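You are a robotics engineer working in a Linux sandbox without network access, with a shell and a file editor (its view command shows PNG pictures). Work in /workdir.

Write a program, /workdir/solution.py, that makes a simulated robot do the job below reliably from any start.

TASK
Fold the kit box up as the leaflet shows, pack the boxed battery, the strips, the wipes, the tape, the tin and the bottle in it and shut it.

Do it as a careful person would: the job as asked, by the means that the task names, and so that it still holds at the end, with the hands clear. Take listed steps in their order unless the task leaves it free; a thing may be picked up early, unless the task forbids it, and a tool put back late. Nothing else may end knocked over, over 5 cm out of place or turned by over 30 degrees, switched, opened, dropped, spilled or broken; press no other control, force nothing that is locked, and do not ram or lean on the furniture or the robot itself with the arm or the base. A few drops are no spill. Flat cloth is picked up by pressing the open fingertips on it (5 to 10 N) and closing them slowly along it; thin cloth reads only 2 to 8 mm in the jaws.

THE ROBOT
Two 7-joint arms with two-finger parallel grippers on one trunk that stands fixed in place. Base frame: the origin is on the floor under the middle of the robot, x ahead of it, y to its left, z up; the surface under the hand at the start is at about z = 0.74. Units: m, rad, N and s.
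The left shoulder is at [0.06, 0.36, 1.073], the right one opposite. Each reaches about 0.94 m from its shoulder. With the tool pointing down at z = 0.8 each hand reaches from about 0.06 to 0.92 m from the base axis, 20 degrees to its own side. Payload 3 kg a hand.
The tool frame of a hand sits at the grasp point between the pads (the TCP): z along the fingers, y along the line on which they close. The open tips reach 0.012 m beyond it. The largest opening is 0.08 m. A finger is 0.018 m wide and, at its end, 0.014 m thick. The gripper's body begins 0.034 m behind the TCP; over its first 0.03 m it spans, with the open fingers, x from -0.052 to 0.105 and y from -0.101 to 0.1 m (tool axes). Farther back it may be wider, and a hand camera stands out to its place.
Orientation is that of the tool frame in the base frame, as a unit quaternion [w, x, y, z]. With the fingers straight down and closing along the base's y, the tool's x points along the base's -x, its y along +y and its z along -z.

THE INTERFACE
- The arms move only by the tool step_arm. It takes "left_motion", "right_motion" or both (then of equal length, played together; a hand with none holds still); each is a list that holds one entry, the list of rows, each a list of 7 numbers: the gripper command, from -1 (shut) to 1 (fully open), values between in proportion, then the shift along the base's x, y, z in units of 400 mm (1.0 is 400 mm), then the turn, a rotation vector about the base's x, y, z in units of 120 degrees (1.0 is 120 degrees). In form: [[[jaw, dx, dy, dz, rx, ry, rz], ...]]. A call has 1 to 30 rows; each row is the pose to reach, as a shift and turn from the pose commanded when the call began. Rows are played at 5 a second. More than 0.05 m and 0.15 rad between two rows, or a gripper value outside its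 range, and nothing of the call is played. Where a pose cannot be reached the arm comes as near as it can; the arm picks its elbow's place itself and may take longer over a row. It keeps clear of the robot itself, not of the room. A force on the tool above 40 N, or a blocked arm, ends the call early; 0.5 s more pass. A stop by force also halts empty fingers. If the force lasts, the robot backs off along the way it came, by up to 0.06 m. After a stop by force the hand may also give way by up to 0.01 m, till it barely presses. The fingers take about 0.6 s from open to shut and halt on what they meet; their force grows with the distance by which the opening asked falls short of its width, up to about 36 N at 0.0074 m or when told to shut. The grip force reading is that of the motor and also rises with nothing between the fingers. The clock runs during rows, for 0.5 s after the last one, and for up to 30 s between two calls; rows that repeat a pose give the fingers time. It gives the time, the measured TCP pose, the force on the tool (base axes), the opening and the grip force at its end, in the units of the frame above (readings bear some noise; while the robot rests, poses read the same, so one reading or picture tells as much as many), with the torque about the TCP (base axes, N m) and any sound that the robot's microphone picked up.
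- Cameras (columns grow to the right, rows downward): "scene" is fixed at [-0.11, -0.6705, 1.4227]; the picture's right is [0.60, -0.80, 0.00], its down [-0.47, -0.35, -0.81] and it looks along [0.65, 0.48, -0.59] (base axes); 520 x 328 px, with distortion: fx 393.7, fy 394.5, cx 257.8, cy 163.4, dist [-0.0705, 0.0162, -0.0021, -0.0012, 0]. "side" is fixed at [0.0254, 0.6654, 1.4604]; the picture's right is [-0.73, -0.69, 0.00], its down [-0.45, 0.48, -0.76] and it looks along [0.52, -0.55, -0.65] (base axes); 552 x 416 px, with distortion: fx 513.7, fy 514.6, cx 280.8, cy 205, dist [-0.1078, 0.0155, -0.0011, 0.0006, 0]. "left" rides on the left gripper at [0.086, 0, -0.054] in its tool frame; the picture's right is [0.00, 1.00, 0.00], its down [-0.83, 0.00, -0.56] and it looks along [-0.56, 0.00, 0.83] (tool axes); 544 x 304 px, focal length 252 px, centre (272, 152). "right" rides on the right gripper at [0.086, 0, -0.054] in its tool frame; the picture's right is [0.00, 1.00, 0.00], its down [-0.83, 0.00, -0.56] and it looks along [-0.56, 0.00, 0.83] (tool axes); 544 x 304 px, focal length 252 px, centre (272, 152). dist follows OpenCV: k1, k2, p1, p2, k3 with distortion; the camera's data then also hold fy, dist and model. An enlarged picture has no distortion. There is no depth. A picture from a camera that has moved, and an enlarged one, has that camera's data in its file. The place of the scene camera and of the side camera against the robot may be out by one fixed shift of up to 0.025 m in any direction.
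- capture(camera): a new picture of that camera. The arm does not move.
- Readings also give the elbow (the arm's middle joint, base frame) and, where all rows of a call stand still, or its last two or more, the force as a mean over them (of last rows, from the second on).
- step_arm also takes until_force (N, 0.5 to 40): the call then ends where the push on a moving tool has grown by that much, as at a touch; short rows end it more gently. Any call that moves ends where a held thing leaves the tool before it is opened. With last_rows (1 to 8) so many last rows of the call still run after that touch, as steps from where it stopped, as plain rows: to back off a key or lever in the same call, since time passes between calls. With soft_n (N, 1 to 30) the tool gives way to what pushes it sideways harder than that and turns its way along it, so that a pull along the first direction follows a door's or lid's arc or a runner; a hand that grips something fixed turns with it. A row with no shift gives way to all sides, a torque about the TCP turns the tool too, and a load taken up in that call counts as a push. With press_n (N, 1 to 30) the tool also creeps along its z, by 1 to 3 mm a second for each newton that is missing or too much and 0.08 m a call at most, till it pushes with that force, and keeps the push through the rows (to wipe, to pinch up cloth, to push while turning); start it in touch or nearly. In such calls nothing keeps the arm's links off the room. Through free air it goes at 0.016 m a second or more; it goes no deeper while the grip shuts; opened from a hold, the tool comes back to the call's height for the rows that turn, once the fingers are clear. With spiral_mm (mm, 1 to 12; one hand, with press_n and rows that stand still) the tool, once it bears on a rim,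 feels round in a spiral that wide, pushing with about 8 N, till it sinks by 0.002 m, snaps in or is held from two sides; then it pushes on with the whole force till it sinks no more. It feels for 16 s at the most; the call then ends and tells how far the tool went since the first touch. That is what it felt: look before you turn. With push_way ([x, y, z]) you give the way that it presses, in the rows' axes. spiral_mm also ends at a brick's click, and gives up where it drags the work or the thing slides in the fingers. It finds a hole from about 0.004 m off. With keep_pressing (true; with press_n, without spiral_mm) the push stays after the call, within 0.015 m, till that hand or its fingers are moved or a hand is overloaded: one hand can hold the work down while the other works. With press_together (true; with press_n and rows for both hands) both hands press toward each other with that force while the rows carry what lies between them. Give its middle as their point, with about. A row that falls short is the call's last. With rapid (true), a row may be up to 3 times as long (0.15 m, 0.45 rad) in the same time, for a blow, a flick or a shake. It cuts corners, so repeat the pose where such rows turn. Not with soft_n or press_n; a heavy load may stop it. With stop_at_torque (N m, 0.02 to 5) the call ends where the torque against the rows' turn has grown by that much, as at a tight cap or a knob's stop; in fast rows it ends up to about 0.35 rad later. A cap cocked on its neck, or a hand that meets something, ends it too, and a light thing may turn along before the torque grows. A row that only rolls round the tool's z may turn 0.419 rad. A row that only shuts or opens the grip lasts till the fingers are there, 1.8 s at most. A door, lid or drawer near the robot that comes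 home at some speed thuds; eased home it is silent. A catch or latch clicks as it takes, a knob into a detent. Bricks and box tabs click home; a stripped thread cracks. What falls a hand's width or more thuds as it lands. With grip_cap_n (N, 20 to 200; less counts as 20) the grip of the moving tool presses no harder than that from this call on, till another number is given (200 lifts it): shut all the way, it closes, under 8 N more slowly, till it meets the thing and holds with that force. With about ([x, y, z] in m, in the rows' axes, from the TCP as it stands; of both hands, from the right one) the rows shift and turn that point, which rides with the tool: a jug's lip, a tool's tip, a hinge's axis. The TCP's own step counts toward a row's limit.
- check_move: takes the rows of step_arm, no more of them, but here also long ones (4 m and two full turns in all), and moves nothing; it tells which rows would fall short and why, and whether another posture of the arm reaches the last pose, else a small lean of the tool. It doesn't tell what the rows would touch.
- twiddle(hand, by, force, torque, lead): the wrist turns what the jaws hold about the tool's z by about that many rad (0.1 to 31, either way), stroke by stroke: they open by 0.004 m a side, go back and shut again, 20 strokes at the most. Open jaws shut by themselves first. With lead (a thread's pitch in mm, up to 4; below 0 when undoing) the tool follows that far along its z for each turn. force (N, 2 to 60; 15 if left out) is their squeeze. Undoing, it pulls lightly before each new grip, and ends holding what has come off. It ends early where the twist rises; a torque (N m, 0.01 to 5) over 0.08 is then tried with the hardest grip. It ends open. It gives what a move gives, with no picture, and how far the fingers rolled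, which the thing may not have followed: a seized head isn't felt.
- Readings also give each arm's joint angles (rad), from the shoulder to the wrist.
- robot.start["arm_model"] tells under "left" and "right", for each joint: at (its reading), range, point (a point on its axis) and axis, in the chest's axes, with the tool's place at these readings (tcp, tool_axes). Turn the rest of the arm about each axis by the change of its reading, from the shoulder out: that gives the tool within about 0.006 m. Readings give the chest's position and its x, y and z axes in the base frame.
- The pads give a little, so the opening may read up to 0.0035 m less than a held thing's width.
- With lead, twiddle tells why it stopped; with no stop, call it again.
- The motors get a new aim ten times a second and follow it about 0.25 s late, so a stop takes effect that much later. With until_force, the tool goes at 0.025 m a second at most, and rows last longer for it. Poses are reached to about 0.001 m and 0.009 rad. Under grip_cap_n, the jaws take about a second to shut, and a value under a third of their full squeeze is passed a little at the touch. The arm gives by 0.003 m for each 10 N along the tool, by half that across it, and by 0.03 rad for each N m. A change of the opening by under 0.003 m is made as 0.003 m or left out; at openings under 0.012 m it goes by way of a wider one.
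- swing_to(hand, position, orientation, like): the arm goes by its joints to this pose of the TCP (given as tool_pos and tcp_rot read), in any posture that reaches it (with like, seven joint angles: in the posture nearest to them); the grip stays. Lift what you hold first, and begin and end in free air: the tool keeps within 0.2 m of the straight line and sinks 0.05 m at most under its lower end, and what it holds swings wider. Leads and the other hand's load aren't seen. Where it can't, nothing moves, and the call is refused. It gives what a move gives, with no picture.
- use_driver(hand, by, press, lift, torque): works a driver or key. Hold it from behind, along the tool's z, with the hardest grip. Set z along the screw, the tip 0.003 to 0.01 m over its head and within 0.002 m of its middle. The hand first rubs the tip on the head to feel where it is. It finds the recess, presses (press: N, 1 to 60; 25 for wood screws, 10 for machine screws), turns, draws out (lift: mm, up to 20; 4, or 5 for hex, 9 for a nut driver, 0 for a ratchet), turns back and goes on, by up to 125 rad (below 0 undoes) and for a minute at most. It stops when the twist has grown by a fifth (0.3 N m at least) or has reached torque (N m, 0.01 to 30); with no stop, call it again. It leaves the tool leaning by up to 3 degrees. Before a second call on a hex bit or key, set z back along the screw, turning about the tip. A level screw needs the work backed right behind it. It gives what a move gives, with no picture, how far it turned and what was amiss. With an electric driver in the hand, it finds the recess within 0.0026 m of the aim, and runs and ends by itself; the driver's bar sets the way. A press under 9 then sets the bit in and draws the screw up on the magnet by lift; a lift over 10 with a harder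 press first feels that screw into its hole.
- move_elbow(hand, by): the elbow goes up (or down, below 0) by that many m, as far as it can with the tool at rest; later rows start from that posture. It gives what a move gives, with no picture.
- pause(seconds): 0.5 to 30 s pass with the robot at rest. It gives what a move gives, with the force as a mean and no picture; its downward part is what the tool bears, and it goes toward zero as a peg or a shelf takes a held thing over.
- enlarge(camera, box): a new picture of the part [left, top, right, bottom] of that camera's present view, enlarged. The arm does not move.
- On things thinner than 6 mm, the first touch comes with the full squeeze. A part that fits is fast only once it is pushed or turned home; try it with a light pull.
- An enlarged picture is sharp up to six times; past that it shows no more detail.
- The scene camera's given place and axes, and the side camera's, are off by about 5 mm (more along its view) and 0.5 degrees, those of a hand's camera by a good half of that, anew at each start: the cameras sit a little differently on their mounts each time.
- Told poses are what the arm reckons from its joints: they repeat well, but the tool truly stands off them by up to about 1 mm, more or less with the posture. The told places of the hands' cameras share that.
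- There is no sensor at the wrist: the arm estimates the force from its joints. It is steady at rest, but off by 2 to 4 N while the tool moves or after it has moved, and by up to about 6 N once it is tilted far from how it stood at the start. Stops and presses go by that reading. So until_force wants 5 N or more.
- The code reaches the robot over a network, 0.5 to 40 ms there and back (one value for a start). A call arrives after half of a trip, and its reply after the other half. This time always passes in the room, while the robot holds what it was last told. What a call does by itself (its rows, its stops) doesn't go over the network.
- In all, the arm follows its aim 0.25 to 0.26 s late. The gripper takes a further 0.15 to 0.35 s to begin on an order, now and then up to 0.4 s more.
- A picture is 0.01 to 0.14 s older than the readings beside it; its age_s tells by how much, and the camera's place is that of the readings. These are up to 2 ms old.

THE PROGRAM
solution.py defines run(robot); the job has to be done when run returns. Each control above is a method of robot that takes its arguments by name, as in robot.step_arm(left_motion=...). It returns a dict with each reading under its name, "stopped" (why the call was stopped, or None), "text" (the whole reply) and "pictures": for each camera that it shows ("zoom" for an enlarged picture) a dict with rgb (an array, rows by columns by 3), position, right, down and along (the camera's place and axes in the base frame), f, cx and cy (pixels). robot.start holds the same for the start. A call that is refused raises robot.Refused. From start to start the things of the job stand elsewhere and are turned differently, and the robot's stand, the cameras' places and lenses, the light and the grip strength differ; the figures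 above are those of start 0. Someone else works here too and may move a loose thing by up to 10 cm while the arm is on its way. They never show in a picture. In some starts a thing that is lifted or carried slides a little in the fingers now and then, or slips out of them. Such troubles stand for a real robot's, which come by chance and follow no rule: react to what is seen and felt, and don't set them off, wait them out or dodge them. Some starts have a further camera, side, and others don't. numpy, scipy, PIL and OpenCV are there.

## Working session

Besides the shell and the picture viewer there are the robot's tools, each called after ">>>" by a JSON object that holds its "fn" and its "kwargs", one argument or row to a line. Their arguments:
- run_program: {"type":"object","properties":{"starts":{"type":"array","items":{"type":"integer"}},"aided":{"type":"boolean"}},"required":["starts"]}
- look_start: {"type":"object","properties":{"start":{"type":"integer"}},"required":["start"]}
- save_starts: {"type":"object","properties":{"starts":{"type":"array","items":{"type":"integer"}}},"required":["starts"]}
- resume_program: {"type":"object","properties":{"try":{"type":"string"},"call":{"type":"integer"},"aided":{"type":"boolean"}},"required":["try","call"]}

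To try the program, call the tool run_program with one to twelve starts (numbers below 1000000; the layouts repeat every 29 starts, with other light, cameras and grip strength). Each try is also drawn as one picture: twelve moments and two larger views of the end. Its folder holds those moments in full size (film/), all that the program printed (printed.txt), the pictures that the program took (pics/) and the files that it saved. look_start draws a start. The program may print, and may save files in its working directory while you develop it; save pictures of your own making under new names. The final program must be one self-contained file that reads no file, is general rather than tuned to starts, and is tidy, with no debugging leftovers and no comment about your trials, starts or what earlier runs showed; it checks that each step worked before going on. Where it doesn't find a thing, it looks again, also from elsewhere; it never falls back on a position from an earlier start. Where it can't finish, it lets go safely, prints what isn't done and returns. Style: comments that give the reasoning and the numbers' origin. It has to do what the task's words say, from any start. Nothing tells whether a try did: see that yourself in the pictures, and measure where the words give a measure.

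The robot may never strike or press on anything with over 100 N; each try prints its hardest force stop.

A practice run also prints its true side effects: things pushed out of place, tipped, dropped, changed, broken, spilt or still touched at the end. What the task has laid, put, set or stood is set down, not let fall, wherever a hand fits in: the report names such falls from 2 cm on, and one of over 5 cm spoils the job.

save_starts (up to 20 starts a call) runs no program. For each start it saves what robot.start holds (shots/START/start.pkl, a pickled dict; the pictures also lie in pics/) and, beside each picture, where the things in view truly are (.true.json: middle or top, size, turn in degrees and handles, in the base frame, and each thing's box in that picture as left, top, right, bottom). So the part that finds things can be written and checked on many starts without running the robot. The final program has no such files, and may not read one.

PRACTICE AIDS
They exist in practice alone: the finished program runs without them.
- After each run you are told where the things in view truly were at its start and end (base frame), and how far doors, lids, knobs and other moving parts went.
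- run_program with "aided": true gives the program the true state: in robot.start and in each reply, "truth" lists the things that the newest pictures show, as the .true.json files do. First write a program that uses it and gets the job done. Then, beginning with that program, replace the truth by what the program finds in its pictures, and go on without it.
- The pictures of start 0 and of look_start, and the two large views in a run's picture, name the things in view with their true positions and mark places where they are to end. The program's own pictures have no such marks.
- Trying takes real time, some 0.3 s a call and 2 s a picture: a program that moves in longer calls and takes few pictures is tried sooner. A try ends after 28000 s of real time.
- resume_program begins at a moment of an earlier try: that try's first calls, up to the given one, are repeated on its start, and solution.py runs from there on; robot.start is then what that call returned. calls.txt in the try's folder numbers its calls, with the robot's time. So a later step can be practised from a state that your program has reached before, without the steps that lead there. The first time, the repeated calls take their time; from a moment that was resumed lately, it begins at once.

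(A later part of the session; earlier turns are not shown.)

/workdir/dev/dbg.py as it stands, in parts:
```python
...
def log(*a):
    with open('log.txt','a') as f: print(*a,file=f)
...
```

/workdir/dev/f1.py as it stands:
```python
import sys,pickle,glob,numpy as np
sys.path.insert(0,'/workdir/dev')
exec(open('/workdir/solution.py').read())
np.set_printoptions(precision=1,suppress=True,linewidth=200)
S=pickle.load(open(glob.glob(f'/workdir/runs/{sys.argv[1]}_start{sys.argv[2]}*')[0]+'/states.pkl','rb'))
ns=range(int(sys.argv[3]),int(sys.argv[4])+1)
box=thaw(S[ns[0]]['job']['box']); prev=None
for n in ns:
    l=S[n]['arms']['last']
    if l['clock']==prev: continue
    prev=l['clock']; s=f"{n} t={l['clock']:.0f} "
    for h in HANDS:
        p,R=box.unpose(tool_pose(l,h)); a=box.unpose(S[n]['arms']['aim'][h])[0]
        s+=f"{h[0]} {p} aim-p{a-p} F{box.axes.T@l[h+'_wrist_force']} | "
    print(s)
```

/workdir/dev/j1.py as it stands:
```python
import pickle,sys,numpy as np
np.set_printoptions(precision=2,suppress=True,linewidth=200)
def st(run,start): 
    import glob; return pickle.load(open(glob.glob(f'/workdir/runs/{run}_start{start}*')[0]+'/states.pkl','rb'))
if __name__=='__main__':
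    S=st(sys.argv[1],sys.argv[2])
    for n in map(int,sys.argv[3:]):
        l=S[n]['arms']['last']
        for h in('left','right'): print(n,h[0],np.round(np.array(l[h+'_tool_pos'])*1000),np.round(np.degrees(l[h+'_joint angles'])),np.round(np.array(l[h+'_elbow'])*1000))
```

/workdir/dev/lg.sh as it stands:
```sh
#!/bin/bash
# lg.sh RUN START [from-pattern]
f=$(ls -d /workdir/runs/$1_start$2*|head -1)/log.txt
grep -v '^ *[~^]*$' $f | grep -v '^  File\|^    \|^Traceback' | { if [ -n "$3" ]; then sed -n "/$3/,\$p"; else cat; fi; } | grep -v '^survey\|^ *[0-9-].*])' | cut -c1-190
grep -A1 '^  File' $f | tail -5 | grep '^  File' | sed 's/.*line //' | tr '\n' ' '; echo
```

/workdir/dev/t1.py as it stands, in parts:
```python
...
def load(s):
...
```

```bash
cd /workdir; bash dev/lg.sh 080 310 '==== front' | head -30; echo; bash dev/lg.sh 080 356 '==== front' | head -40; python3 dev/f1.py 080 310 196 206
```

```text
==== front #183 t=280
plan [508.  48.] 180 [] -10.0
#186 check share 0.97 +-0.6 moved [1.0, 0.1],0.1 err [0.2, 0.0],0.1
#192 holding: t=292 r(-0.2,27.6,4.3) F(1,5,27) op0.0 
#194 check share 0.90 +-0.9 moved [0.8, -0.2],-0.1 err [0.9, -0.2],-0.0
#199 down 3.0: t=299 l(0.7,-212.3,0.6) F(-1,1,2) op0.5 
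#203 preload: t=303 l(0.5,-206.6,0.2) F(0,-12,2) op0.0 r(-1.3,27.5,4.3) F(-0,5,27) op0.0 
   #205 STOP stopped in row 26 (right hand): the force on the tool passed its limit at 40 N (the readings are from after the stop); the commanded pose is now the measured on
!!!! UPSET Upset('stopped in row 26 (right hand): the force on the tool passed its limit at 40 N (the readings are from a ['fold_front', 'raise_front', 'move', 'play']
==== front #205 t=308
#212 inspect share 0.98 +-0.5 moved [-0.2, 0.7],0.2 err [0.7, 0.6],0.1 near side=82/86 front=-3/0 top=10/8 inner=3/-2
plan [506.  47.] 181 [] -10.0
#215 check share 0.92 +-0.7 moved [-0.9, -1.2],-0.1 err [-0.2, -0.6],-0.0
#221 holding: t=330 r(-0.6,27.8,4.5) F(-1,4,26) op0.0 top=8
#223 check share 0.98 +-1.2 moved [0.2, -0.5],-0.0 err [0.0, -1.1],-0.1
#228 down 2.5: t=336 l(-0.2,-212.9,-0.2) F(-1,1,6) op0.5 
#232 preload: t=340 l(-0.1,-204.4,0.1) F(-1,-11,7) op0.0 r(-0.8,28.1,4.5) F(-1,4,26) op0.0 
#234 lifted: t=346 l(-0.1,-165.6,70.9) F(-1,-2,1) op0.0 inner=11 top=28 front=31
#242 inspect share 0.99 +-0.4 moved [1.4, 1.6],0.2 err [0.4, 0.6],0.4 near side=83/86 top=8/11 front=13/11
#245 check share 0.87 +-0.6 moved [-0.2, 0.1],0.1 err [0.3, 0.7],0.8
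#251 holding: t=369 r(0.1,260.0,4.7) F(2,3,15) op0.0 inner=0 top=11 front=11
#252 check share 0.91 +-1.0 moved [0.3, -2.2],0.1 err [0.6, -1.5],0.6
#255 engaged 3.9: t=373 l(-0.0,-199.5,21.0) F(1,-6,4) op0.0 off(-1,2,-1d,tilt0) 
#256 roll 70: t=376 l(0.1,-163.1,70.9) F(-0,-2,2) op0.0 off(-1,2,-1d,tilt0) inner=8 top=25 front=36
#257 roll 90: t=378 l(0.3,-131.2,92.4) F(-1,-2,1) op0.2 off(-1,2,-1d,tilt2) front=55
#258 roll 110: t=379 l(-0.0,-107.6,95.8) F(-0,0,0) op22.1 off(-1,2,-1d,tilt1) top=22 front=80
#259 roll 130: t=381 l(0.2,-99.0,87.6) F(-1,-3,4) op49.2 off(-1,2,-1d,tilt0) inner=10 top=29 front=91 RFe=92 LFe=92
#260 roll 150: t=382 l(0.1,-89.2,83.3) F(-0,-2,5) op49.4 off(-1,2,-1d,tilt0) inner=12 top=45 RFe=94 LFe=94
#262 roll 168: t=385 l(-0.2,-85.1,80.5) F(2,3,6) op49.7 off(-1,2,-1d,tilt0) top=62 front=88 RFe=92
#263 roll 186: t=387 l(-0.3,-81.2,72.7) F(-0,2,6) op49.4 off(-1,2,-1d,tilt0) top=85 front=85 LFe=91 Rs=88 Ls=88

==== front #180 t=278
plan [506.  49.] 181 [] -10.0
#183 check share 0.97 +-0.6 moved [0.0, 0.8],-0.0 err [0.2, 0.3],-0.0
#189 holding: t=288 r(-0.3,27.9,3.8) F(1,4,28) op0.0 
#191 check share 0.97 +-0.9 moved [-0.4, 0.6],-0.0 err [-0.2, 0.8],0.1
#196 down 3.1: t=296 l(0.8,-212.4,0.6) F(0,-1,-0) op0.0 
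#200 preload: t=299 l(0.1,-207.3,0.5) F(2,-12,2) op0.0 r(0.0,27.1,3.8) F(1,4,27) op0.0 
   #202 STOP stopped in row 28 (right hand): the force on the tool passed its limit at 40 N (the readings are from after the stop); the commanded pose is now the measured on
!!!! UPSET Upset('stopped in row 28 (right hand): the force on the tool passed its limit at 40 N (the readings are from a ['fold_front', 'raise_front', 'move', 'play']
==== front #202 t=306
#210 inspect share 0.97 +-0.4 moved [0.6, 9.1],0.1 err [0.3, -0.0],-0.1 front=4/6 top=13/6 inner=-2/-1
plan [506.  39.] 181 [] -9.8
#213 check share 0.92 +-0.7 moved [-0.8, 0.2],-0.1 err [-0.5, 0.1],-0.1
#219 holding: t=328 r(-0.4,260.3,4.2) F(0,3,15) op0.0 top=6 front=6
#220 check share 0.93 +-1.1 moved [-0.0, -0.4],-0.0 err [-0.6, -0.2],-0.3
#223 engaged 3.1: t=333 l(0.5,-204.3,2.9) F(1,-6,-0) op0.0 
#224 roll 70: t=336 l(0.1,-165.4,69.1) F(2,-3,1) op0.0 off(1,0,0d,tilt1) inner=10 top=22 front=34
#225 roll 90: t=337 l(0.3,-135.2,91.4) F(-0,-2,1) op0.0 off(1,0,0d,tilt2) front=54
#226 roll 110: t=339 l(0.2,-107.6,94.8) F(-0,-2,1) op21.8 off(1,0,0d,tilt1) inner=6 top=17 front=84
#227 roll 130: t=341 l(0.5,-99.9,86.9) F(-1,-4,2) op49.6 off(1,0,0d,tilt1) inner=12 top=28 front=91 LFe=98 RFe=102
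#228 roll 150: t=342 l(0.3,-91.0,81.1) F(-2,-5,2) op49.6 top=47 LFe=101 RFe=106
#230 roll 168: t=345 l(0.1,-85.7,79.7) F(1,-0,4) op50.2 off(1,2,0d,tilt0) top=62 front=89 LFe=95 RFe=94
#231 roll 186: t=346 l(0.1,-82.3,72.0) F(2,-0,3) op50.0 off(1,2,0d,tilt0) top=84 front=86 LFe=92 Ls=88 Rs=88
#232 roll 204: t=348 l(-0.1,-80.5,68.1) F(0,-0,5) op49.8 off(1,2,0d,tilt0) top=94 inner=15 LFe=90 RFe=90 Ls=90 Rs=90
#233 roll 222: t=349 l(0.3,-82.6,60.5) F(2,2,4) op50.0 top=90 inner=38
   #234 STOP stopped in row 29 (left hand): the held thing left the tool; the commanded pose is now the measured one
#235 rolled: t=357 l(-0.9,-77.7,14.3) F(1,3,6) op25.2 inner=59 front=90 top=98
#236 squeezing: t=360 l(0.2,-85.6,13.7) F(2,-0,5) op9.2 off(2,0,0d,tilt0) inner=102 top=78
   #237 heard: click, click
#237 down: t=362 l(-0.3,-85.3,12.8) F(10,-4,34) op9.4 off(2,0,0d,tilt0) inner=100 top=81
#238 rocked: t=365 l(-1.0,-85.4,11.0) F(7,-3,29) op9.2 off(2,1,0d,tilt0) inner=97 top=84
   #239 STOP stopped in row 3 (left hand): the force on the tool passed its limit at 40 N (the readings are from after the stop); the commanded pose is now the measured one
#239 eased: t=366 l(-0.1,-85.6,6.8) F(0,-0,2) op12.2 off(2,0,0d,tilt0) inner=88 top=91
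#247 inspect share 0.99 +-0.4 moved [1.9, 0.5],0.1 err [0.3, 0.3],-0.1 top=78/91 inner=92/88 front=89/89
==== flap #247 t=375
plan [505.  39.] 181 [] -9.7
#250 check share 0.98 +-0.9 moved [-0.3, -0.3],-0.0 err [0.0, -0.0],-0.2
#256 holding: t=389 l(-0.7,195.2,6.4) F(2,-7,27) op0.0 
#258 check share 0.99 +-1.0 moved [-0.1, -0.1],-0.0 err [-0.1, -0.1],0.1
#263 down 3.2: t=396 r(0.4,361.2,0.8) F(-0,1,-0) op0.0 
196 t=295 l [   0.1 -198.2    6.8] aim-p[-0.1 -0.1  0.2] F[-0.5  0.8  1.9] | r [-1.1 27.7  4.3] aim-p[ 2.9 -0.4 -6.7] F[ 0.5  5.  27.1] | 
197 t=296 l [   0.9 -198.     3. ] aim-p[-0.9 -0.3  0. ] F[-0.5  1.1  1.5] | r [-1.1 27.7  4.3] aim-p[ 2.9 -0.4 -6.7] F[ 0.6  5.1 27.3] | 
198 t=298 l [   0.3 -212.1    5.3] aim-p[-0.3 -0.2  0.7] F[0.2 1.5 0.9] | r [-1.1 27.6  4.3] aim-p[ 2.9 -0.3 -6.7] F[-0.1  4.7 26.6] | 
199 t=299 l [   0.7 -212.3    0.6] aim-p[-0.7  0.   0.2] F[-0.6  1.1  1.5] | r [-1.1 27.6  4.3] aim-p[ 2.9 -0.3 -6.7] F[ 0.4  4.8 26.9] | 
201 t=300 l [   0.2 -207.8    0.4] aim-p[-0.2  1.   0.4] F[-1.4 -1.9  0.8] | r [-1.2 27.6  4.3] aim-p[ 3.  -0.3 -6.7] F[ 0.1  4.3 26.9] | 
202 t=301 l [   0.2 -207.2    0.2] aim-p[-0.2  1.6  0.6] F[-0.5 -6.5  1.2] | r [-1.2 27.5  4.3] aim-p[ 3.  -0.2 -6.7] F[ 0.2  4.9 27. ] | 
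203 t=303 l [   0.5 -206.6    0.2] aim-p[-0.5  3.   0.6] F[  0.3 -11.8   2. ] | r [-1.3 27.5  4.3] aim-p[ 3.1 -0.2 -6.7] F[-0.1  4.8 26.9] | 
205 t=308 l [  -0.1 -179.2   59.9] aim-p[0. 0. 0.] F[-0.7  1.1  1.1] | r [-1.5 27.2  6.7] aim-p[0. 0. 0.] F[-1.3 -1.1  5. ] | 
206 t=310 l [  -0.2 -179.2   59.9] aim-p[ 0.1 -0.   0. ] F[-0.6  0.9  1. ] | r [-1.4 27.9 33.7] aim-p[0. 0. 0.] F[-2.4 -0.4 -2.3] | 
```

```bash
cd /workdir; bash dev/lg.sh 080 354 '==== flap' | head -50; bash dev/lg.sh 080 354 '==== bottle' | head -24;  bash dev/lg.sh 080 316 '==== bottle' | head -24
```

```text
==== flap #288 t=443
plan [425. 108.] 174 [] -4.4
#291 check share 0.96 +-1.0 moved [-0.3, 0.1],0.0 err [-0.5, 0.2],0.2
#297 holding: t=457 l(-1.1,194.5,6.3) F(1,-5,28) op0.0 
#299 check share 1.00 +-1.0 moved [-0.1, -0.0],-0.0 err [-0.6, 0.2],0.2
#304 down 3.4: t=464 r(0.3,361.4,0.8) F(-0,-0,1) op0.0  MARGIN v<18
#309 preload: t=469 r(0.4,357.5,1.3) F(-2,23,4) op0.0 l(-1.0,194.6,6.3) F(0,-5,26) op0.0  MARGIN v<12
#311 lifted: t=475 r(0.5,350.6,24.3) F(-0,20,8) op0.0 flap=33 MARGIN v<3
#315 58: t=482 r(-0.3,339.7,28.6) F(-2,5,0) op0.0 flap=57 MARGIN v<6
   #317 STOP stopped in row 2 (left hand): the arm was blocked (hand on something outside); the commanded pose is now the measured one
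!!!! UPSET Upset('stopped in row 2 (left hand): the arm was blocked (hand on something outside); the commanded pose is no ['fold_flap', 'fold_panel', 'move', 'play']
==== flap #317 t=483
#324 inspect share 0.99 +-0.4 moved [1.0, -13.6],0.2 err [0.1, -0.4],0.1 top=88/93 inner=92/86 flap=23/27
plan [426. 121.] 174 [] -5.5
#327 check share 0.83 +-1.0 moved [-0.2, 0.4],-0.0 err [-0.2, -0.1],0.1
#333 holding: t=507 l(0.2,195.4,6.4) F(1,-3,27) op0.0 flap=27
#335 check share 0.98 +-1.0 moved [-0.2, -0.2],-0.0 err [-0.4, -0.3],0.0
#338 58: t=514 r(-0.1,337.1,22.9) F(-2,5,2) op0.0 flap=63 MARGIN v<15
#340 folded: t=517 r(0.3,301.0,26.2) F(-1,3,2) op0.0 flap=126 MARGIN v<6
#348 inspect share 0.98 +-0.4 moved [0.4, 0.3],-0.0 err [0.1, 0.1],0.0 top=88/93 inner=92/86 flap=75/73
==== near wing #348 t=533
plan [426. 121.] 174 [] -5.5
#351 check share 0.68 +-1.0 moved [-0.4, 1.4],0.2 err [-0.4, 1.4],0.4
#357 holding: t=547 l(-82.6,224.4,6.8) F(-4,-0,26) op0.0 flap=73
#359 check share 0.89 +-1.4 moved [0.8, -0.9],-0.1 err [0.5, 0.6],0.3
#364 down 3.3: t=554 r(161.7,247.8,0.9) F(-2,0,0) op0.0 
#369 preload: t=559 r(155.9,248.5,0.5) F(15,-1,2) op0.0 l(-83.7,225.1,6.8) F(-4,-0,28) op0.0 
#371 lifted: t=565 r(148.2,249.0,23.2) F(15,3,5) op0.0 Rwing=33
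#375 58: t=572 r(136.7,273.8,29.6) F(6,0,1) op0.0 Rwing=58
#378 folded: t=576 r(85.8,273.4,12.1) F(2,-1,4) op0.0 Rwing=162
#387 inspect share 0.99 +-0.4 moved [0.3, -0.1],0.2 err [-0.3, 0.4],-0.2 top=88/93 inner=92/86 near wing=106/96
==== far wing #387 t=592
plan [425. 121.] 175 [] -8.8
#390 check share 0.60 +-1.1 moved [-0.5, -0.3],-0.1 err [-0.8, 0.1],-0.0
#396 holding: t=606 l(77.1,224.2,6.6) F(5,2,28) op0.0 Rwing=88
#399 check share 0.95 +-1.2 moved [-0.2, -0.2],-0.1 err [-1.0, -0.1],-0.1
#404 down 3.5: t=613 r(-157.1,247.2,0.6) F(-0,-1,0) op0.0 
#409 preload: t=618 r(-151.6,248.4,3.7) F(-21,0,-0) op0.0 l(77.2,224.5,6.7) F(5,2,26) op0.0 Lwing=4
#411 lifted: t=624 r(-140.0,247.9,30.0) F(-17,2,8) op0.0 Lwing=41
#415 58: t=632 r(-127.9,274.0,29.5) F(-3,-1,-0) op0.0 Lwing=66
#418 folded: t=635 r(-82.9,273.8,9.7) F(-1,1,6) op0.0 Lwing=160
#427 inspect share 1.00 +-0.4 moved [0.5, 0.5],-0.1 err [-0.5, 0.4],0.0 top=88/93 inner=92/86 near wing=96/88
==== back #427 t=651
plan [425. 121.] 174 [] -8.7
#430 check share 0.90 +-0.7 moved [0.3, -0.3],-0.0 err [-0.2, 0.0],-0.0
#435 tucked ear: t=665 r(75.9,56.8,27.7) F(-3,0,0) op0.0 l(0.4,-85.2,29.7) F(-1,0,0) op9.5 RBe=158
#439 left ear: t=674 r(51.5,102.5,70.1) F(-1,-0,0) op0.0 l(0.1,-84.9,29.7) F(-1,2,0) op9.5 RBe=94
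#444 tucked ear: t=679 r(-76.3,56.4,28.3) F(0,-1,1) op0.0 l(0.1,-85.2,29.7) F(-0,-0,0) op9.5 LBe=157
#448 left ear: t=688 r(-51.3,102.0,70.0) F(-0,-0,0) op0.0 l(0.1,-85.3,29.7) F(-0,-0,-0) op9.5 LBe=93
#453 pinched: t=694 r(-0.1,312.9,20.2) F(-2,1,-0) op2.7 l(0.2,-85.3,29.7) F(-1,-1,-0) op9.5 Lwing=94
==== bottle #574 t=894
grasp bottle [ 574. -403.  749.] 315 cost 7.7 right 151 60.0 True
  seen bottle [(0.92, [-1.0, 1.8, 0.0], -1)] ([-200.0, 506.0, 9.0], 0)
#580 gripped: t=906 r(-198.7,504.0,7.7) F(-1,-0,1) op29.4 
#585 check share 0.89 +-0.5 moved [0.9, -1.9],0.1 err [0.3, -0.7],-0.1
#587 set: t=918 r(-59.7,39.8,11.6) F(-1,0,2) op29.3 
  seen bottle [(0.65, [-3.2, -1.5, 0.0], -16)] ([-60.0, 38.0, 12.0], 0)
!!!! UPSET Upset('the bottle is not in its place') ['pack']
==== bottle #591 t=922
#598 inspect share 0.99 +-0.4 moved [-0.1, 0.4],0.0 err [0.2, -0.3],-0.1 inner=92/88 near wing=96/88
plan [426. 120.] 174 [] -8.7
==== count #598 t=932
plan [426. 120.] 174 [] -8.7
#603 inspect share 0.98 +-0.4 moved [0.2, 0.1],-0.0 err [0.3, -0.2],-0.1 inner=92/88 near wing=96/88
count battery [0.84, 0.86]
count strips [0.78, 0.78]
count wipes [0.79, 0.64]
count tape [0.53, 0.67]
count tin [0.72, 0.57]
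count bottle [0.85, 0.84]
==== lid #603 t=936
plan [426. 120.] 174 [] -8.7
#606 check share 0.75 +-0.7 moved [-0.7, 0.4],-0.1 err [-0.4, 0.2],-0.2
#611 slid down: t=958 r(-12.5,105.5,35.4) F(-2,-0,0) op0.0 l(-0.1,-97.3,38.3) F(-1,1,2) op0.0 back=82 lid=4
==== bottle #534 t=830
grasp bottle [ 502. -596.  749.] 263 cost 0.7 right -97 52.0 True
  seen bottle [(0.93, [-0.4, -2.5, 0.0], 0)] ([33.0, 633.0, 9.0], 0)
#541 gripped: t=843 r(34.0,634.9,7.7) F(-0,-1,1) op0.0 
!!!! UPSET Upset('the bottle is not between the fingers') ['pack', 'pick']
==== bottle #541 t=843
#549 inspect share 0.96 +-0.4 moved [-0.4, -0.2],0.0 err [0.6, 0.3],-0.0 near wing=96/89
plan [492.  35.] 184 [] -9.7
grasp bottle [ 549. -532.  749.] 265 cost 0.7 right -95 52.0 True
  seen bottle [(0.91, [-0.0, -2.2, 0.0], -1)] ([-18.0, 571.0, 9.0], 0)
#555 gripped: t=866 r(-17.9,573.3,6.7) F(1,1,1) op29.5 
#560 check share 0.90 +-0.6 moved [-0.3, -0.5],-0.2 err [0.3, -0.2],-0.1
#562 set: t=877 r(-60.8,39.7,10.6) F(2,1,-0) op29.5 
  seen bottle [(0.81, [-1.1, -2.4, 0.0], 1)] ([-60.0, 37.0, 12.0], 0)
==== count #566 t=881
plan [493.  35.] 184 [] -9.7
#571 inspect share 0.96 +-0.4 moved [0.1, 0.7],0.2 err [0.4, 0.5],-0.0 near wing=96/89
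count battery [0.76, 0.8]
count strips [0.8, 0.76]
count wipes [0.81, 0.77]
count tape [0.52, 0.68]
count tin [0.74, 0.66]
count bottle [0.88, 0.91]
==== lid #571 t=888
```

```bash
cd /workdir; grep -n 'def raise_front' -A4 dev/job_v3_straddle.py; for s in 310 311 312 313 314 315 316 317 318 354 356 364; do echo "--- $s"; bash dev/lg.sh 080 $s '==== front' | sed '/engaged/,$d' | grep 'preload\|lifted\|inspect\|STOP' | cut -c1-150; done; grep -n '^20[3-6] ' runs/080_start310/calls.txt; python3 dev/j1.py 080 310 203 205; python3 dev/j1.py 080 356 200 202
```

```text
359:    def raise_front(self):
360-        """Front wall, wall top and inner wall lie as one chain. Lifted by its end and held, it stays 25 mm up."""
361-        arms, hand, R, part = self.arms, self.F, attitude(0), TIP - [0, 13, 0]
362-        self.hold_for(self.B, 0, 20, attitude(0, 10, 90), 25, hand, (0, -200), R)
363-        at = self.box.pose
--- 310
#203 preload: t=303 l(0.5,-206.6,0.2) F(0,-12,2) op0.0 r(-1.3,27.5,4.3) F(-0,5,27) op0.0 
   #205 STOP stopped in row 26 (right hand): the force on the tool passed its limit at 40 N (the readings are from after the stop); the commanded pose
#212 inspect share 0.98 +-0.5 moved [-0.2, 0.7],0.2 err [0.7, 0.6],0.1 near side=82/86 front=-3/0 top=10/8 inner=3/-2
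#232 preload: t=340 l(-0.1,-204.4,0.1) F(-1,-11,7) op0.0 r(-0.8,28.1,4.5) F(-1,4,26) op0.0 
#234 lifted: t=346 l(-0.1,-165.6,70.9) F(-1,-2,1) op0.0 inner=11 top=28 front=31
#242 inspect share 0.99 +-0.4 moved [1.4, 1.6],0.2 err [0.4, 0.6],0.4 near side=83/86 top=8/11 front=13/11
--- 311
#201 preload: t=308 l(0.3,-207.1,1.0) F(3,-12,4) op0.0 r(-1.3,28.0,3.8) F(0,4,26) op0.0 
#203 lifted: t=315 l(0.5,-168.3,73.9) F(1,-2,0) op0.0 inner=-2 top=6
#211 inspect share 0.97 +-0.5 moved [1.0, 1.6],0.3 err [0.9, 1.7],0.1 front=3/0 top=1/6 inner=-3/-2
#231 preload: t=348 l(-0.3,-207.6,0.3) F(2,-12,3) op0.0 r(-1.5,27.6,3.7) F(0,5,26) op0.0 
#233 lifted: t=354 l(-0.6,-169.7,73.8) F(-0,-3,0) op0.0 inner=10 top=22 front=34
#241 inspect share 0.98 +-0.4 moved [0.3, 0.7],0.1 err [0.6, 1.4],0.1 top=3/7 inner=-0/0 front=15/13
--- 312
#226 preload: t=339 l(0.5,-207.6,0.7) F(2,-12,-0) op0.0 r(-0.6,27.5,3.4) F(2,4,26) op0.0 
#228 lifted: t=345 l(0.1,-169.5,73.7) F(-0,-1,-2) op0.0 inner=-2 top=5
#236 inspect share 0.98 +-0.5 moved [0.9, -0.2],0.0 err [0.8, 0.7],-0.1 front=-5/1 top=11/5 inner=6/-2
#256 preload: t=378 l(-0.1,-206.2,1.6) F(1,-11,0) op0.0 r(-0.1,27.7,3.4) F(1,4,28) op0.0 
#258 lifted: t=384 l(0.0,-167.9,74.3) F(0,-2,-1) op0.0 inner=10 top=22 front=34
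#266 inspect share 0.97 +-0.4 moved [0.8, 0.9],0.0 err [1.7, 0.7],0.1 top=9/7 front=13/13 inner=3/0
--- 313
#200 preload: t=302 l(0.8,-207.6,1.2) F(-0,-13,1) op0.0 r(0.2,27.3,4.1) F(1,4,26) op0.0 
#202 lifted: t=308 l(0.3,-168.2,74.2) F(-1,-2,-2) op0.0 inner=-2 top=5
#210 inspect share 0.97 +-0.5 moved [1.4, -0.2],0.1 err [0.1, 1.4],-0.3 front=-3/0 top=10/5 inner=2/-2
#230 preload: t=341 l(-0.5,-206.7,0.9) F(-0,-11,-1) op0.0 r(0.5,27.8,4.2) F(-0,3,26) op0.0 
#232 lifted: t=347 l(-0.5,-169.9,73.6) F(-1,-4,-1) op0.0 inner=10 top=21 front=33
#240 inspect share 0.98 +-0.4 moved [2.2, 0.4],0.1 err [0.1, 0.2],0.0 front=14/12 top=6/7
--- 314
#236 preload: t=357 l(0.2,-205.9,0.8) F(3,-12,2) op0.0 r(-1.8,27.7,4.4) F(1,4,27) op0.0 
#238 lifted: t=363 l(-0.2,-166.7,73.7) F(1,-2,-0) op0.0 inner=-2 top=6
#246 inspect share 0.98 +-0.5 moved [0.4, 0.2],0.2 err [-0.4, -0.7],0.3 near side=90/86 front=-6/0 top=12/6 inner=5/-2
#266 preload: t=397 l(-0.3,-204.6,0.1) F(2,-11,1) op0.0 r(-0.6,27.7,4.4) F(2,6,27) op0.0 off(1,1,-0d,tilt0) 
#268 lifted: t=403 l(-0.4,-166.8,74.1) F(-0,-3,-1) op0.0 off(1,1,-0d,tilt0) inner=10 top=22 front=34
#276 inspect share 0.98 +-0.4 moved [2.3, 1.6],0.3 err [0.0, -0.6],0.5 near side=90/86 top=5/8 inner=0/0 front=15/13
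--- 315
#200 preload: t=299 l(0.5,-206.5,0.6) F(1,-12,3) op0.0 r(-0.4,27.8,4.0) F(1,3,27) op0.0 
#202 lifted: t=305 l(0.5,-170.2,74.0) F(1,-6,2) op0.0 inner=14 top=24 front=27
#210 inspect share 0.99 +-0.4 moved [1.9, 0.3],0.3 err [0.2, 0.2],0.4 near side=90/86 front=9/6 top=2/6 inner=-3/-1
--- 316
#200 preload: t=303 l(0.5,-207.2,0.5) F(-1,-13,1) op0.0 r(-1.4,27.4,4.3) F(2,5,28) op0.0 
#202 lifted: t=309 l(0.7,-168.6,73.9) F(-0,-0,-1) op0.0 top=5 front=2
#210 inspect share 0.97 +-0.4 moved [1.5, 0.1],0.1 err [0.4, -0.0],0.5 top=9/5 inner=-2/-2
#230 preload: t=342 l(0.2,-204.4,0.4) F(1,-11,2) op0.0 r(-1.3,26.9,4.2) F(1,4,28) op0.0 
#232 lifted: t=348 l(-0.1,-165.7,73.9) F(-0,-2,-2) op0.0 inner=9 top=19 front=38
#240 inspect share 0.98 +-0.4 moved [2.4, 0.1],0.2 err [1.0, -0.3],0.4 top=6/7 front=18/16
--- 317
#248 preload: t=366 l(0.4,-207.4,1.0) F(-1,-12,4) op0.0 r(-0.4,28.2,3.7) F(-1,4,26) op0.0 
#250 lifted: t=372 l(0.0,-169.3,73.8) F(-1,-0,0) op0.0 inner=-2 top=6 front=2
#258 inspect share 0.98 +-0.4 moved [1.3, 0.8],0.1 err [1.0, 1.1],0.0 near side=90/85 front=2/2 top=7/6 inner=-3/-2
#278 preload: t=406 l(-0.9,-205.4,1.0) F(-3,-12,2) op0.0 r(-1.0,27.7,3.7) F(1,4,26) op0.0 
#280 lifted: t=412 l(-0.3,-167.9,73.5) F(1,-3,-0) op0.0 inner=9 top=20 front=36
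#288 inspect share 0.98 +-0.4 moved [0.3, 0.7],0.2 err [0.1, 1.1],0.1 near side=90/85 top=2/8 front=17/14 inner=2/0
--- 318
#218 preload: t=329 l(0.3,-207.2,0.6) F(2,-13,11) op0.0 r(0.3,27.5,4.9) F(1,4,26) op0.0 
#220 lifted: t=335 l(0.4,-169.7,71.0) F(-1,0,-0) op0.0 inner=-2 top=7
#228 inspect share 0.97 +-0.4 moved [1.6, -0.1],0.3 err [0.9, 0.7],-0.2 top=7/7
#248 preload: t=368 l(-0.3,-204.4,1.3) F(0,-12,2) op0.0 r(-0.8,27.8,4.9) F(0,4,26) op0.0 
#250 lifted: t=374 l(-0.6,-166.7,74.0) F(1,-2,-1) op0.0 inner=10 top=24 front=34
#258 inspect share 0.97 +-0.4 moved [1.4, 0.0],0.3 err [1.0, 0.5],-0.1 front=14/13 top=6/9 inner=3/0
--- 354
#200 preload: t=299 l(0.2,-206.4,0.9) F(-2,-12,-0) op0.0 r(0.2,26.4,4.1) F(0,6,27) op0.0 
#202 lifted: t=305 l(0.8,-166.5,74.0) F(1,-1,-1) op0.0 inner=-2 top=6
#210 inspect share 0.99 +-0.4 moved [1.5, 0.0],0.1 err [-0.0, -0.9],-0.1 near side=89/86 front=-5/0 top=12/6 inner=5/-2
#230 preload: t=339 l(-0.4,-205.0,1.4) F(-2,-12,1) op0.0 r(0.1,27.0,3.8) F(1,6,27) op0.0 
#232 lifted: t=345 l(-0.3,-166.3,74.3) F(-1,-2,-1) op0.0 inner=10 top=22 front=34
#240 inspect share 0.98 +-0.4 moved [1.1, 1.6],0.1 err [0.5, -0.4],0.0 near side=89/86 top=8/8 inner=1/0 front=13/13
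--- 356
#200 preload: t=299 l(0.1,-207.3,0.5) F(2,-12,2) op0.0 r(0.0,27.1,3.8) F(1,4,27) op0.0 
   #202 STOP stopped in row 28 (right hand): the force on the tool passed its limit at 40 N (the readings are from after the stop); the commanded pose
#210 inspect share 0.97 +-0.4 moved [0.6, 9.1],0.1 err [0.3, -0.0],-0.1 front=4/6 top=13/6 inner=-2/-1
--- 364
#200 preload: t=296 l(0.3,-205.3,0.5) F(-0,-14,0) op0.0 r(-0.7,27.2,4.1) F(1,5,27) op0.0 
#202 lifted: t=302 l(0.5,-165.1,73.9) F(-1,-1,1) op0.0 inner=-2 top=7
#210 inspect share 0.98 +-0.4 moved [2.3, 0.6],0.2 err [0.8, -1.3],0.4 top=8/7 inner=-4/-2
#230 preload: t=336 l(0.5,-205.3,0.2) F(0,-13,3) op0.0 r(-1.2,27.6,4.1) F(1,4,26) op0.0 
#232 lifted: t=342 l(0.6,-166.8,73.3) F(0,-3,-1) op0.0 inner=10 top=24 front=33
#240 inspect share 0.97 +-0.4 moved [2.4, -0.2],0.1 err [0.5, -1.7],0.5 inner=-1/0 front=16/12 top=4/9
203:203 302.7 s step_arm
204:204 302.7 s check_move
205:205 308.3 s step_arm
206:206 309.8 s step_arm
203 l [504. 255. 752.] [ 20.  26.  -5. 142.   9.  12.   7.] [ 264.  294. 1319.]
203 r [507.  18. 756.] [ 33.  37.   8. 122.  28.  14.  11.] [ 269. -212. 1276.]
205 l [505. 227. 812.] [ 25.  17.  -7. 144.   6.  20.  12.] [ 218.  299. 1352.]
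205 r [508.  18. 758.] [ 33.  37.   8. 122.  28.  14.  11.] [ 267. -212. 1278.]
200 l [503. 255. 752.] [ 19.  26.  -4. 143.   7.  11.   9.] [ 264.  297. 1320.]
200 r [506.  18. 755.] [ 24.  38.  15. 123.  12.  12.  23.] [ 286. -236. 1273.]
202 l [504. 218. 826.] [ 24.  14.  -6. 144.   4.  22.  16.] [ 208.  303. 1358.]
202 r [507.  20. 759.] [ 24.  37.  15. 123.  12.  12.  24.] [ 284. -235. 1275.]
```

```bash
cd /workdir; python3 dev/j1.py 080 354 291 304 311 315 338 340; python3 dev/j1.py 080 356 263 268 270; ls runs/080_start354/film | head -20; grep -h MARGIN runs/080*/log.txt | wc -l
```

```text
291 l [407. -80. 841.] [ -85.  -30.  137.  128.   81.   35. -109.] [  99.  146. 1317.]
291 r [ 390. -240.  841.] [ 35.  -2. -16. 165.  -3.  17. -62.] [ 129. -339. 1391.]
304 l [408. -81. 757.] [ -88.  -44.  141.  122.   97.   38. -119.] [ 104.   94. 1257.]
304 r [ 389. -252.  753.] [ 22.  19.  -1. 161.  11.  -1. -74.] [ 229. -294. 1344.]
311 l [408. -81. 757.] [ -88.  -44.  140.  122.   97.   38. -119.] [ 104.   94. 1257.]
311 r [ 390. -241.  776.] [ 28.  14.  -6. 162.  10.   5. -70.] [ 200. -294. 1360.]
315 l [408. -81. 757.] [ -88.  -44.  140.  122.   97.   38. -119.] [ 104.   94. 1257.]
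315 r [ 392. -230.  781.] [ 27.  13.  -3. 162.  10.   6. -70.] [ 197. -296. 1362.]
338 l [407. -68. 757.] [ -89.  -42.  141.  124.   97.   37. -121.] [ 109.   99. 1263.]
338 r [ 393. -214.  775.] [ 29.  15.  -3. 160.   7.   5. -66.] [ 203. -286. 1357.]
340 l [407. -68. 757.] [ -89.  -42.  141.  124.   97.   37. -121.] [ 109.   99. 1263.]
340 r [ 396. -178.  778.] [ 34.  16.  -4. 157.   6.   7. -61.] [ 199. -272. 1355.]
263 l [ 508. -151.  757.] [ 21.  51.  27. 107.  -5.   9. -49.] [ 320.  221. 1213.]
263 r [ 509. -322.  753.] [  2.  26.   2. 144.  -5.  11. -82.] [ 272. -351. 1322.]
268 l [ 508. -151.  757.] [ 21.  51.  27. 107.  -5.   9. -49.] [ 320.  221. 1213.]
268 r [ 509. -318.  753.] [  3.  26.   1. 144.  -5.  11. -80.] [ 271. -346. 1322.]
270 l [ 508. -151.  757.] [ 21.  51.  27. 107.  -5.   9. -49.] [ 320.  221. 1213.]
270 r [ 509. -310.  778.] [  3.  21.   2. 145.  -5.  14. -80.] [ 251. -346. 1337.]
00_0s.png
01_42s.png
02_82s.png
03_118s.png
04_168s.png
05_247s.png
06_345s.png
07_476s.png
08_657s.png
09_771s.png
10_904s.png
11_1011s.png
6
```

View /workdir/runs/080_start354/film.png

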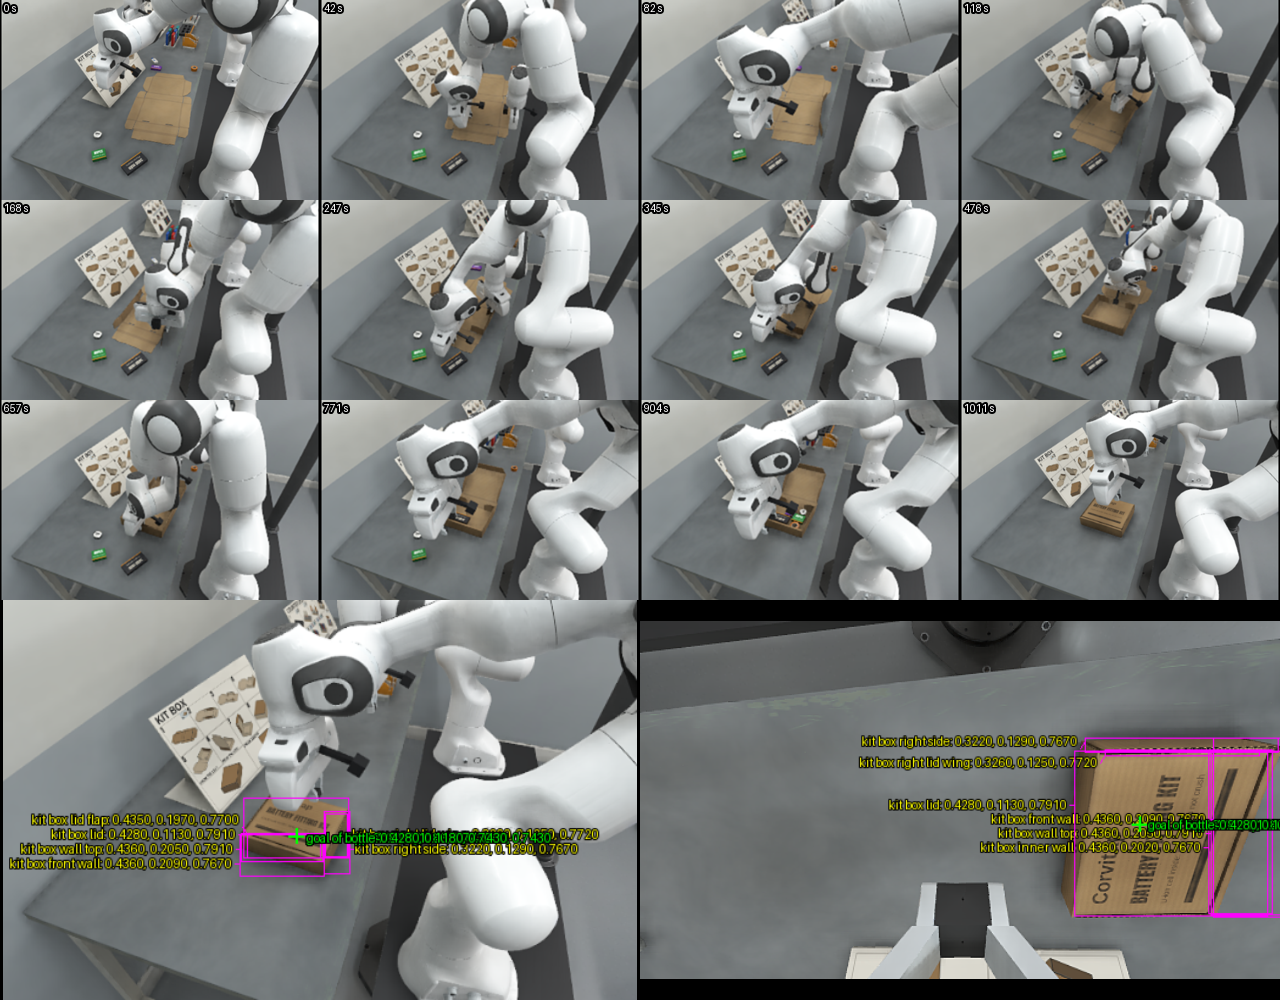

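```bash
cd /workdir; cat > dev/t21.py <<'E'
import pickle,glob,re,sys,numpy as np
for d in sorted(glob.glob('runs/075_*')+glob.glob('runs/080_*')):
    st=pickle.load(open(d+'/states.pkl','rb')); out=[]; step=''
    for l in open(d+'/log.txt'):
        if l.startswith('===='): step=l[5:].split('#')[0].strip()
        m=re.match(r'#(\d+) (check|gripped|slid down)',l)
        if m and int(m.group(1)) in st:
            r=st[int(m.group(1))]['arms']['last']
            for h in('left','right'):
                j=np.degrees(r[h+'_joint angles'])
                if abs(j[2])>70 and r[h+'_tool_pos'][2]<0.99 and (step,h) not in [o[:2] for o in out]: out.append((step,h,int(j[1]),int(j[2]),int(r[h+'_elbow'][1]*1000)))
    print(d[5:],' '.join(f'{a}/{h[0]}({j2},{j3},y{e})' for a,h,j2,j3,e in out))
E
python3 dev/t21.py; python3 dev/j1.py 080 354 284 285 286 287 288 289 | grep ' l '
```

```text
075_start295 near back ear/r(30,-80,y-174) lid/l(-41,-91,y546)
075_start298 near front ear/l(-26,-99,y458) lid/l(-44,-77,y580)
075_start299 
075_start301 far front ear/l(-32,142,y221) near back ear/l(-22,115,y230) far back ear/l(-36,133,y179) front/l(-26,111,y202) flap/l(-32,141,y143)
075_start303 near front ear/l(-38,99,y139) far front ear/l(-43,134,y180) near back ear/l(-35,114,y171) far back ear/l(-45,129,y145) front/l(-39,112,y151) flap/l(-41,141,y120)
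075_start304 lid/l(-51,-86,y604)
075_start305 near back ear/r(27,-80,y-184) far back ear/l(-19,119,y212) far back ear/r(-46,-122,y-433) front/l(-23,111,y191) front/r(-50,-111,y-461) flap/r(-65,-97,y-653) near wing/r(-24,-77,y-481) lid/l(-40,-88,y528) lid/r(-39,-78,y-562)
075_start306 
075_start307 lid/l(-41,-86,y549)
075_start308 bottle/r(-37,119,y-145) lid/l(-48,-82,y590)
075_start309 near front ear/l(-25,-99,y453) lid/l(-45,-79,y589)
075_start325 far front ear/l(-32,129,y185) near back ear/l(-20,103,y223) far back ear/l(-36,128,y158) front/l(-27,103,y191) flap/l(-30,136,y145) tape/r(-20,129,y-241)
080_start310 lid/l(-45,-88,y569)
080_start311 lid/l(-42,-89,y570)
080_start312 lid/l(-13,-72,y431)
080_start313 lid/l(-49,-86,y589)
080_start314 lid/l(-31,-84,y504)
080_start315 tin/l(-38,-133,y478) lid/l(-78,-93,y648)
080_start316 lid/l(-28,-77,y485)
080_start317 tape/r(-33,124,y-144) bottle/r(-53,132,y-198) lid/l(-35,-70,y522) lid/r(-33,-81,y-540)
080_start318 
080_start354 far front ear/l(-33,127,y175) near back ear/l(-24,102,y204) far back ear/l(-38,126,y150) front/l(-30,102,y176) flap/l(-30,136,y145) tape/r(-19,131,y-250)
080_start356 lid/l(-22,-82,y458)
080_start364 lid/l(-19,-84,y449)
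284 l [434. 194. 845.] [-74. -25. 106. 151.  50.  32. -17.] [  94.  192. 1351.]
285 l [ 340.  229. 1012.] [-30. -49.  50. 155.  36.  79. -14.] [ -85.  204. 1321.]
286 l [ 340.  229. 1012.] [-30. -49.  50. 155.  36.  79. -14.] [ -85.  204. 1321.]
287 l [ 340.  229. 1012.] [-30. -49.  50. 155.  36.  79. -14.] [ -85.  204. 1321.]
288 l [ 340.  229. 1012.] [-30. -49.  50. 155.  36.  79. -14.] [ -85.  204. 1321.]
289 l [407. -80. 841.] [ -85.  -30.  137.  128.   81.   35. -109.] [  99.  146. 1317.]
```

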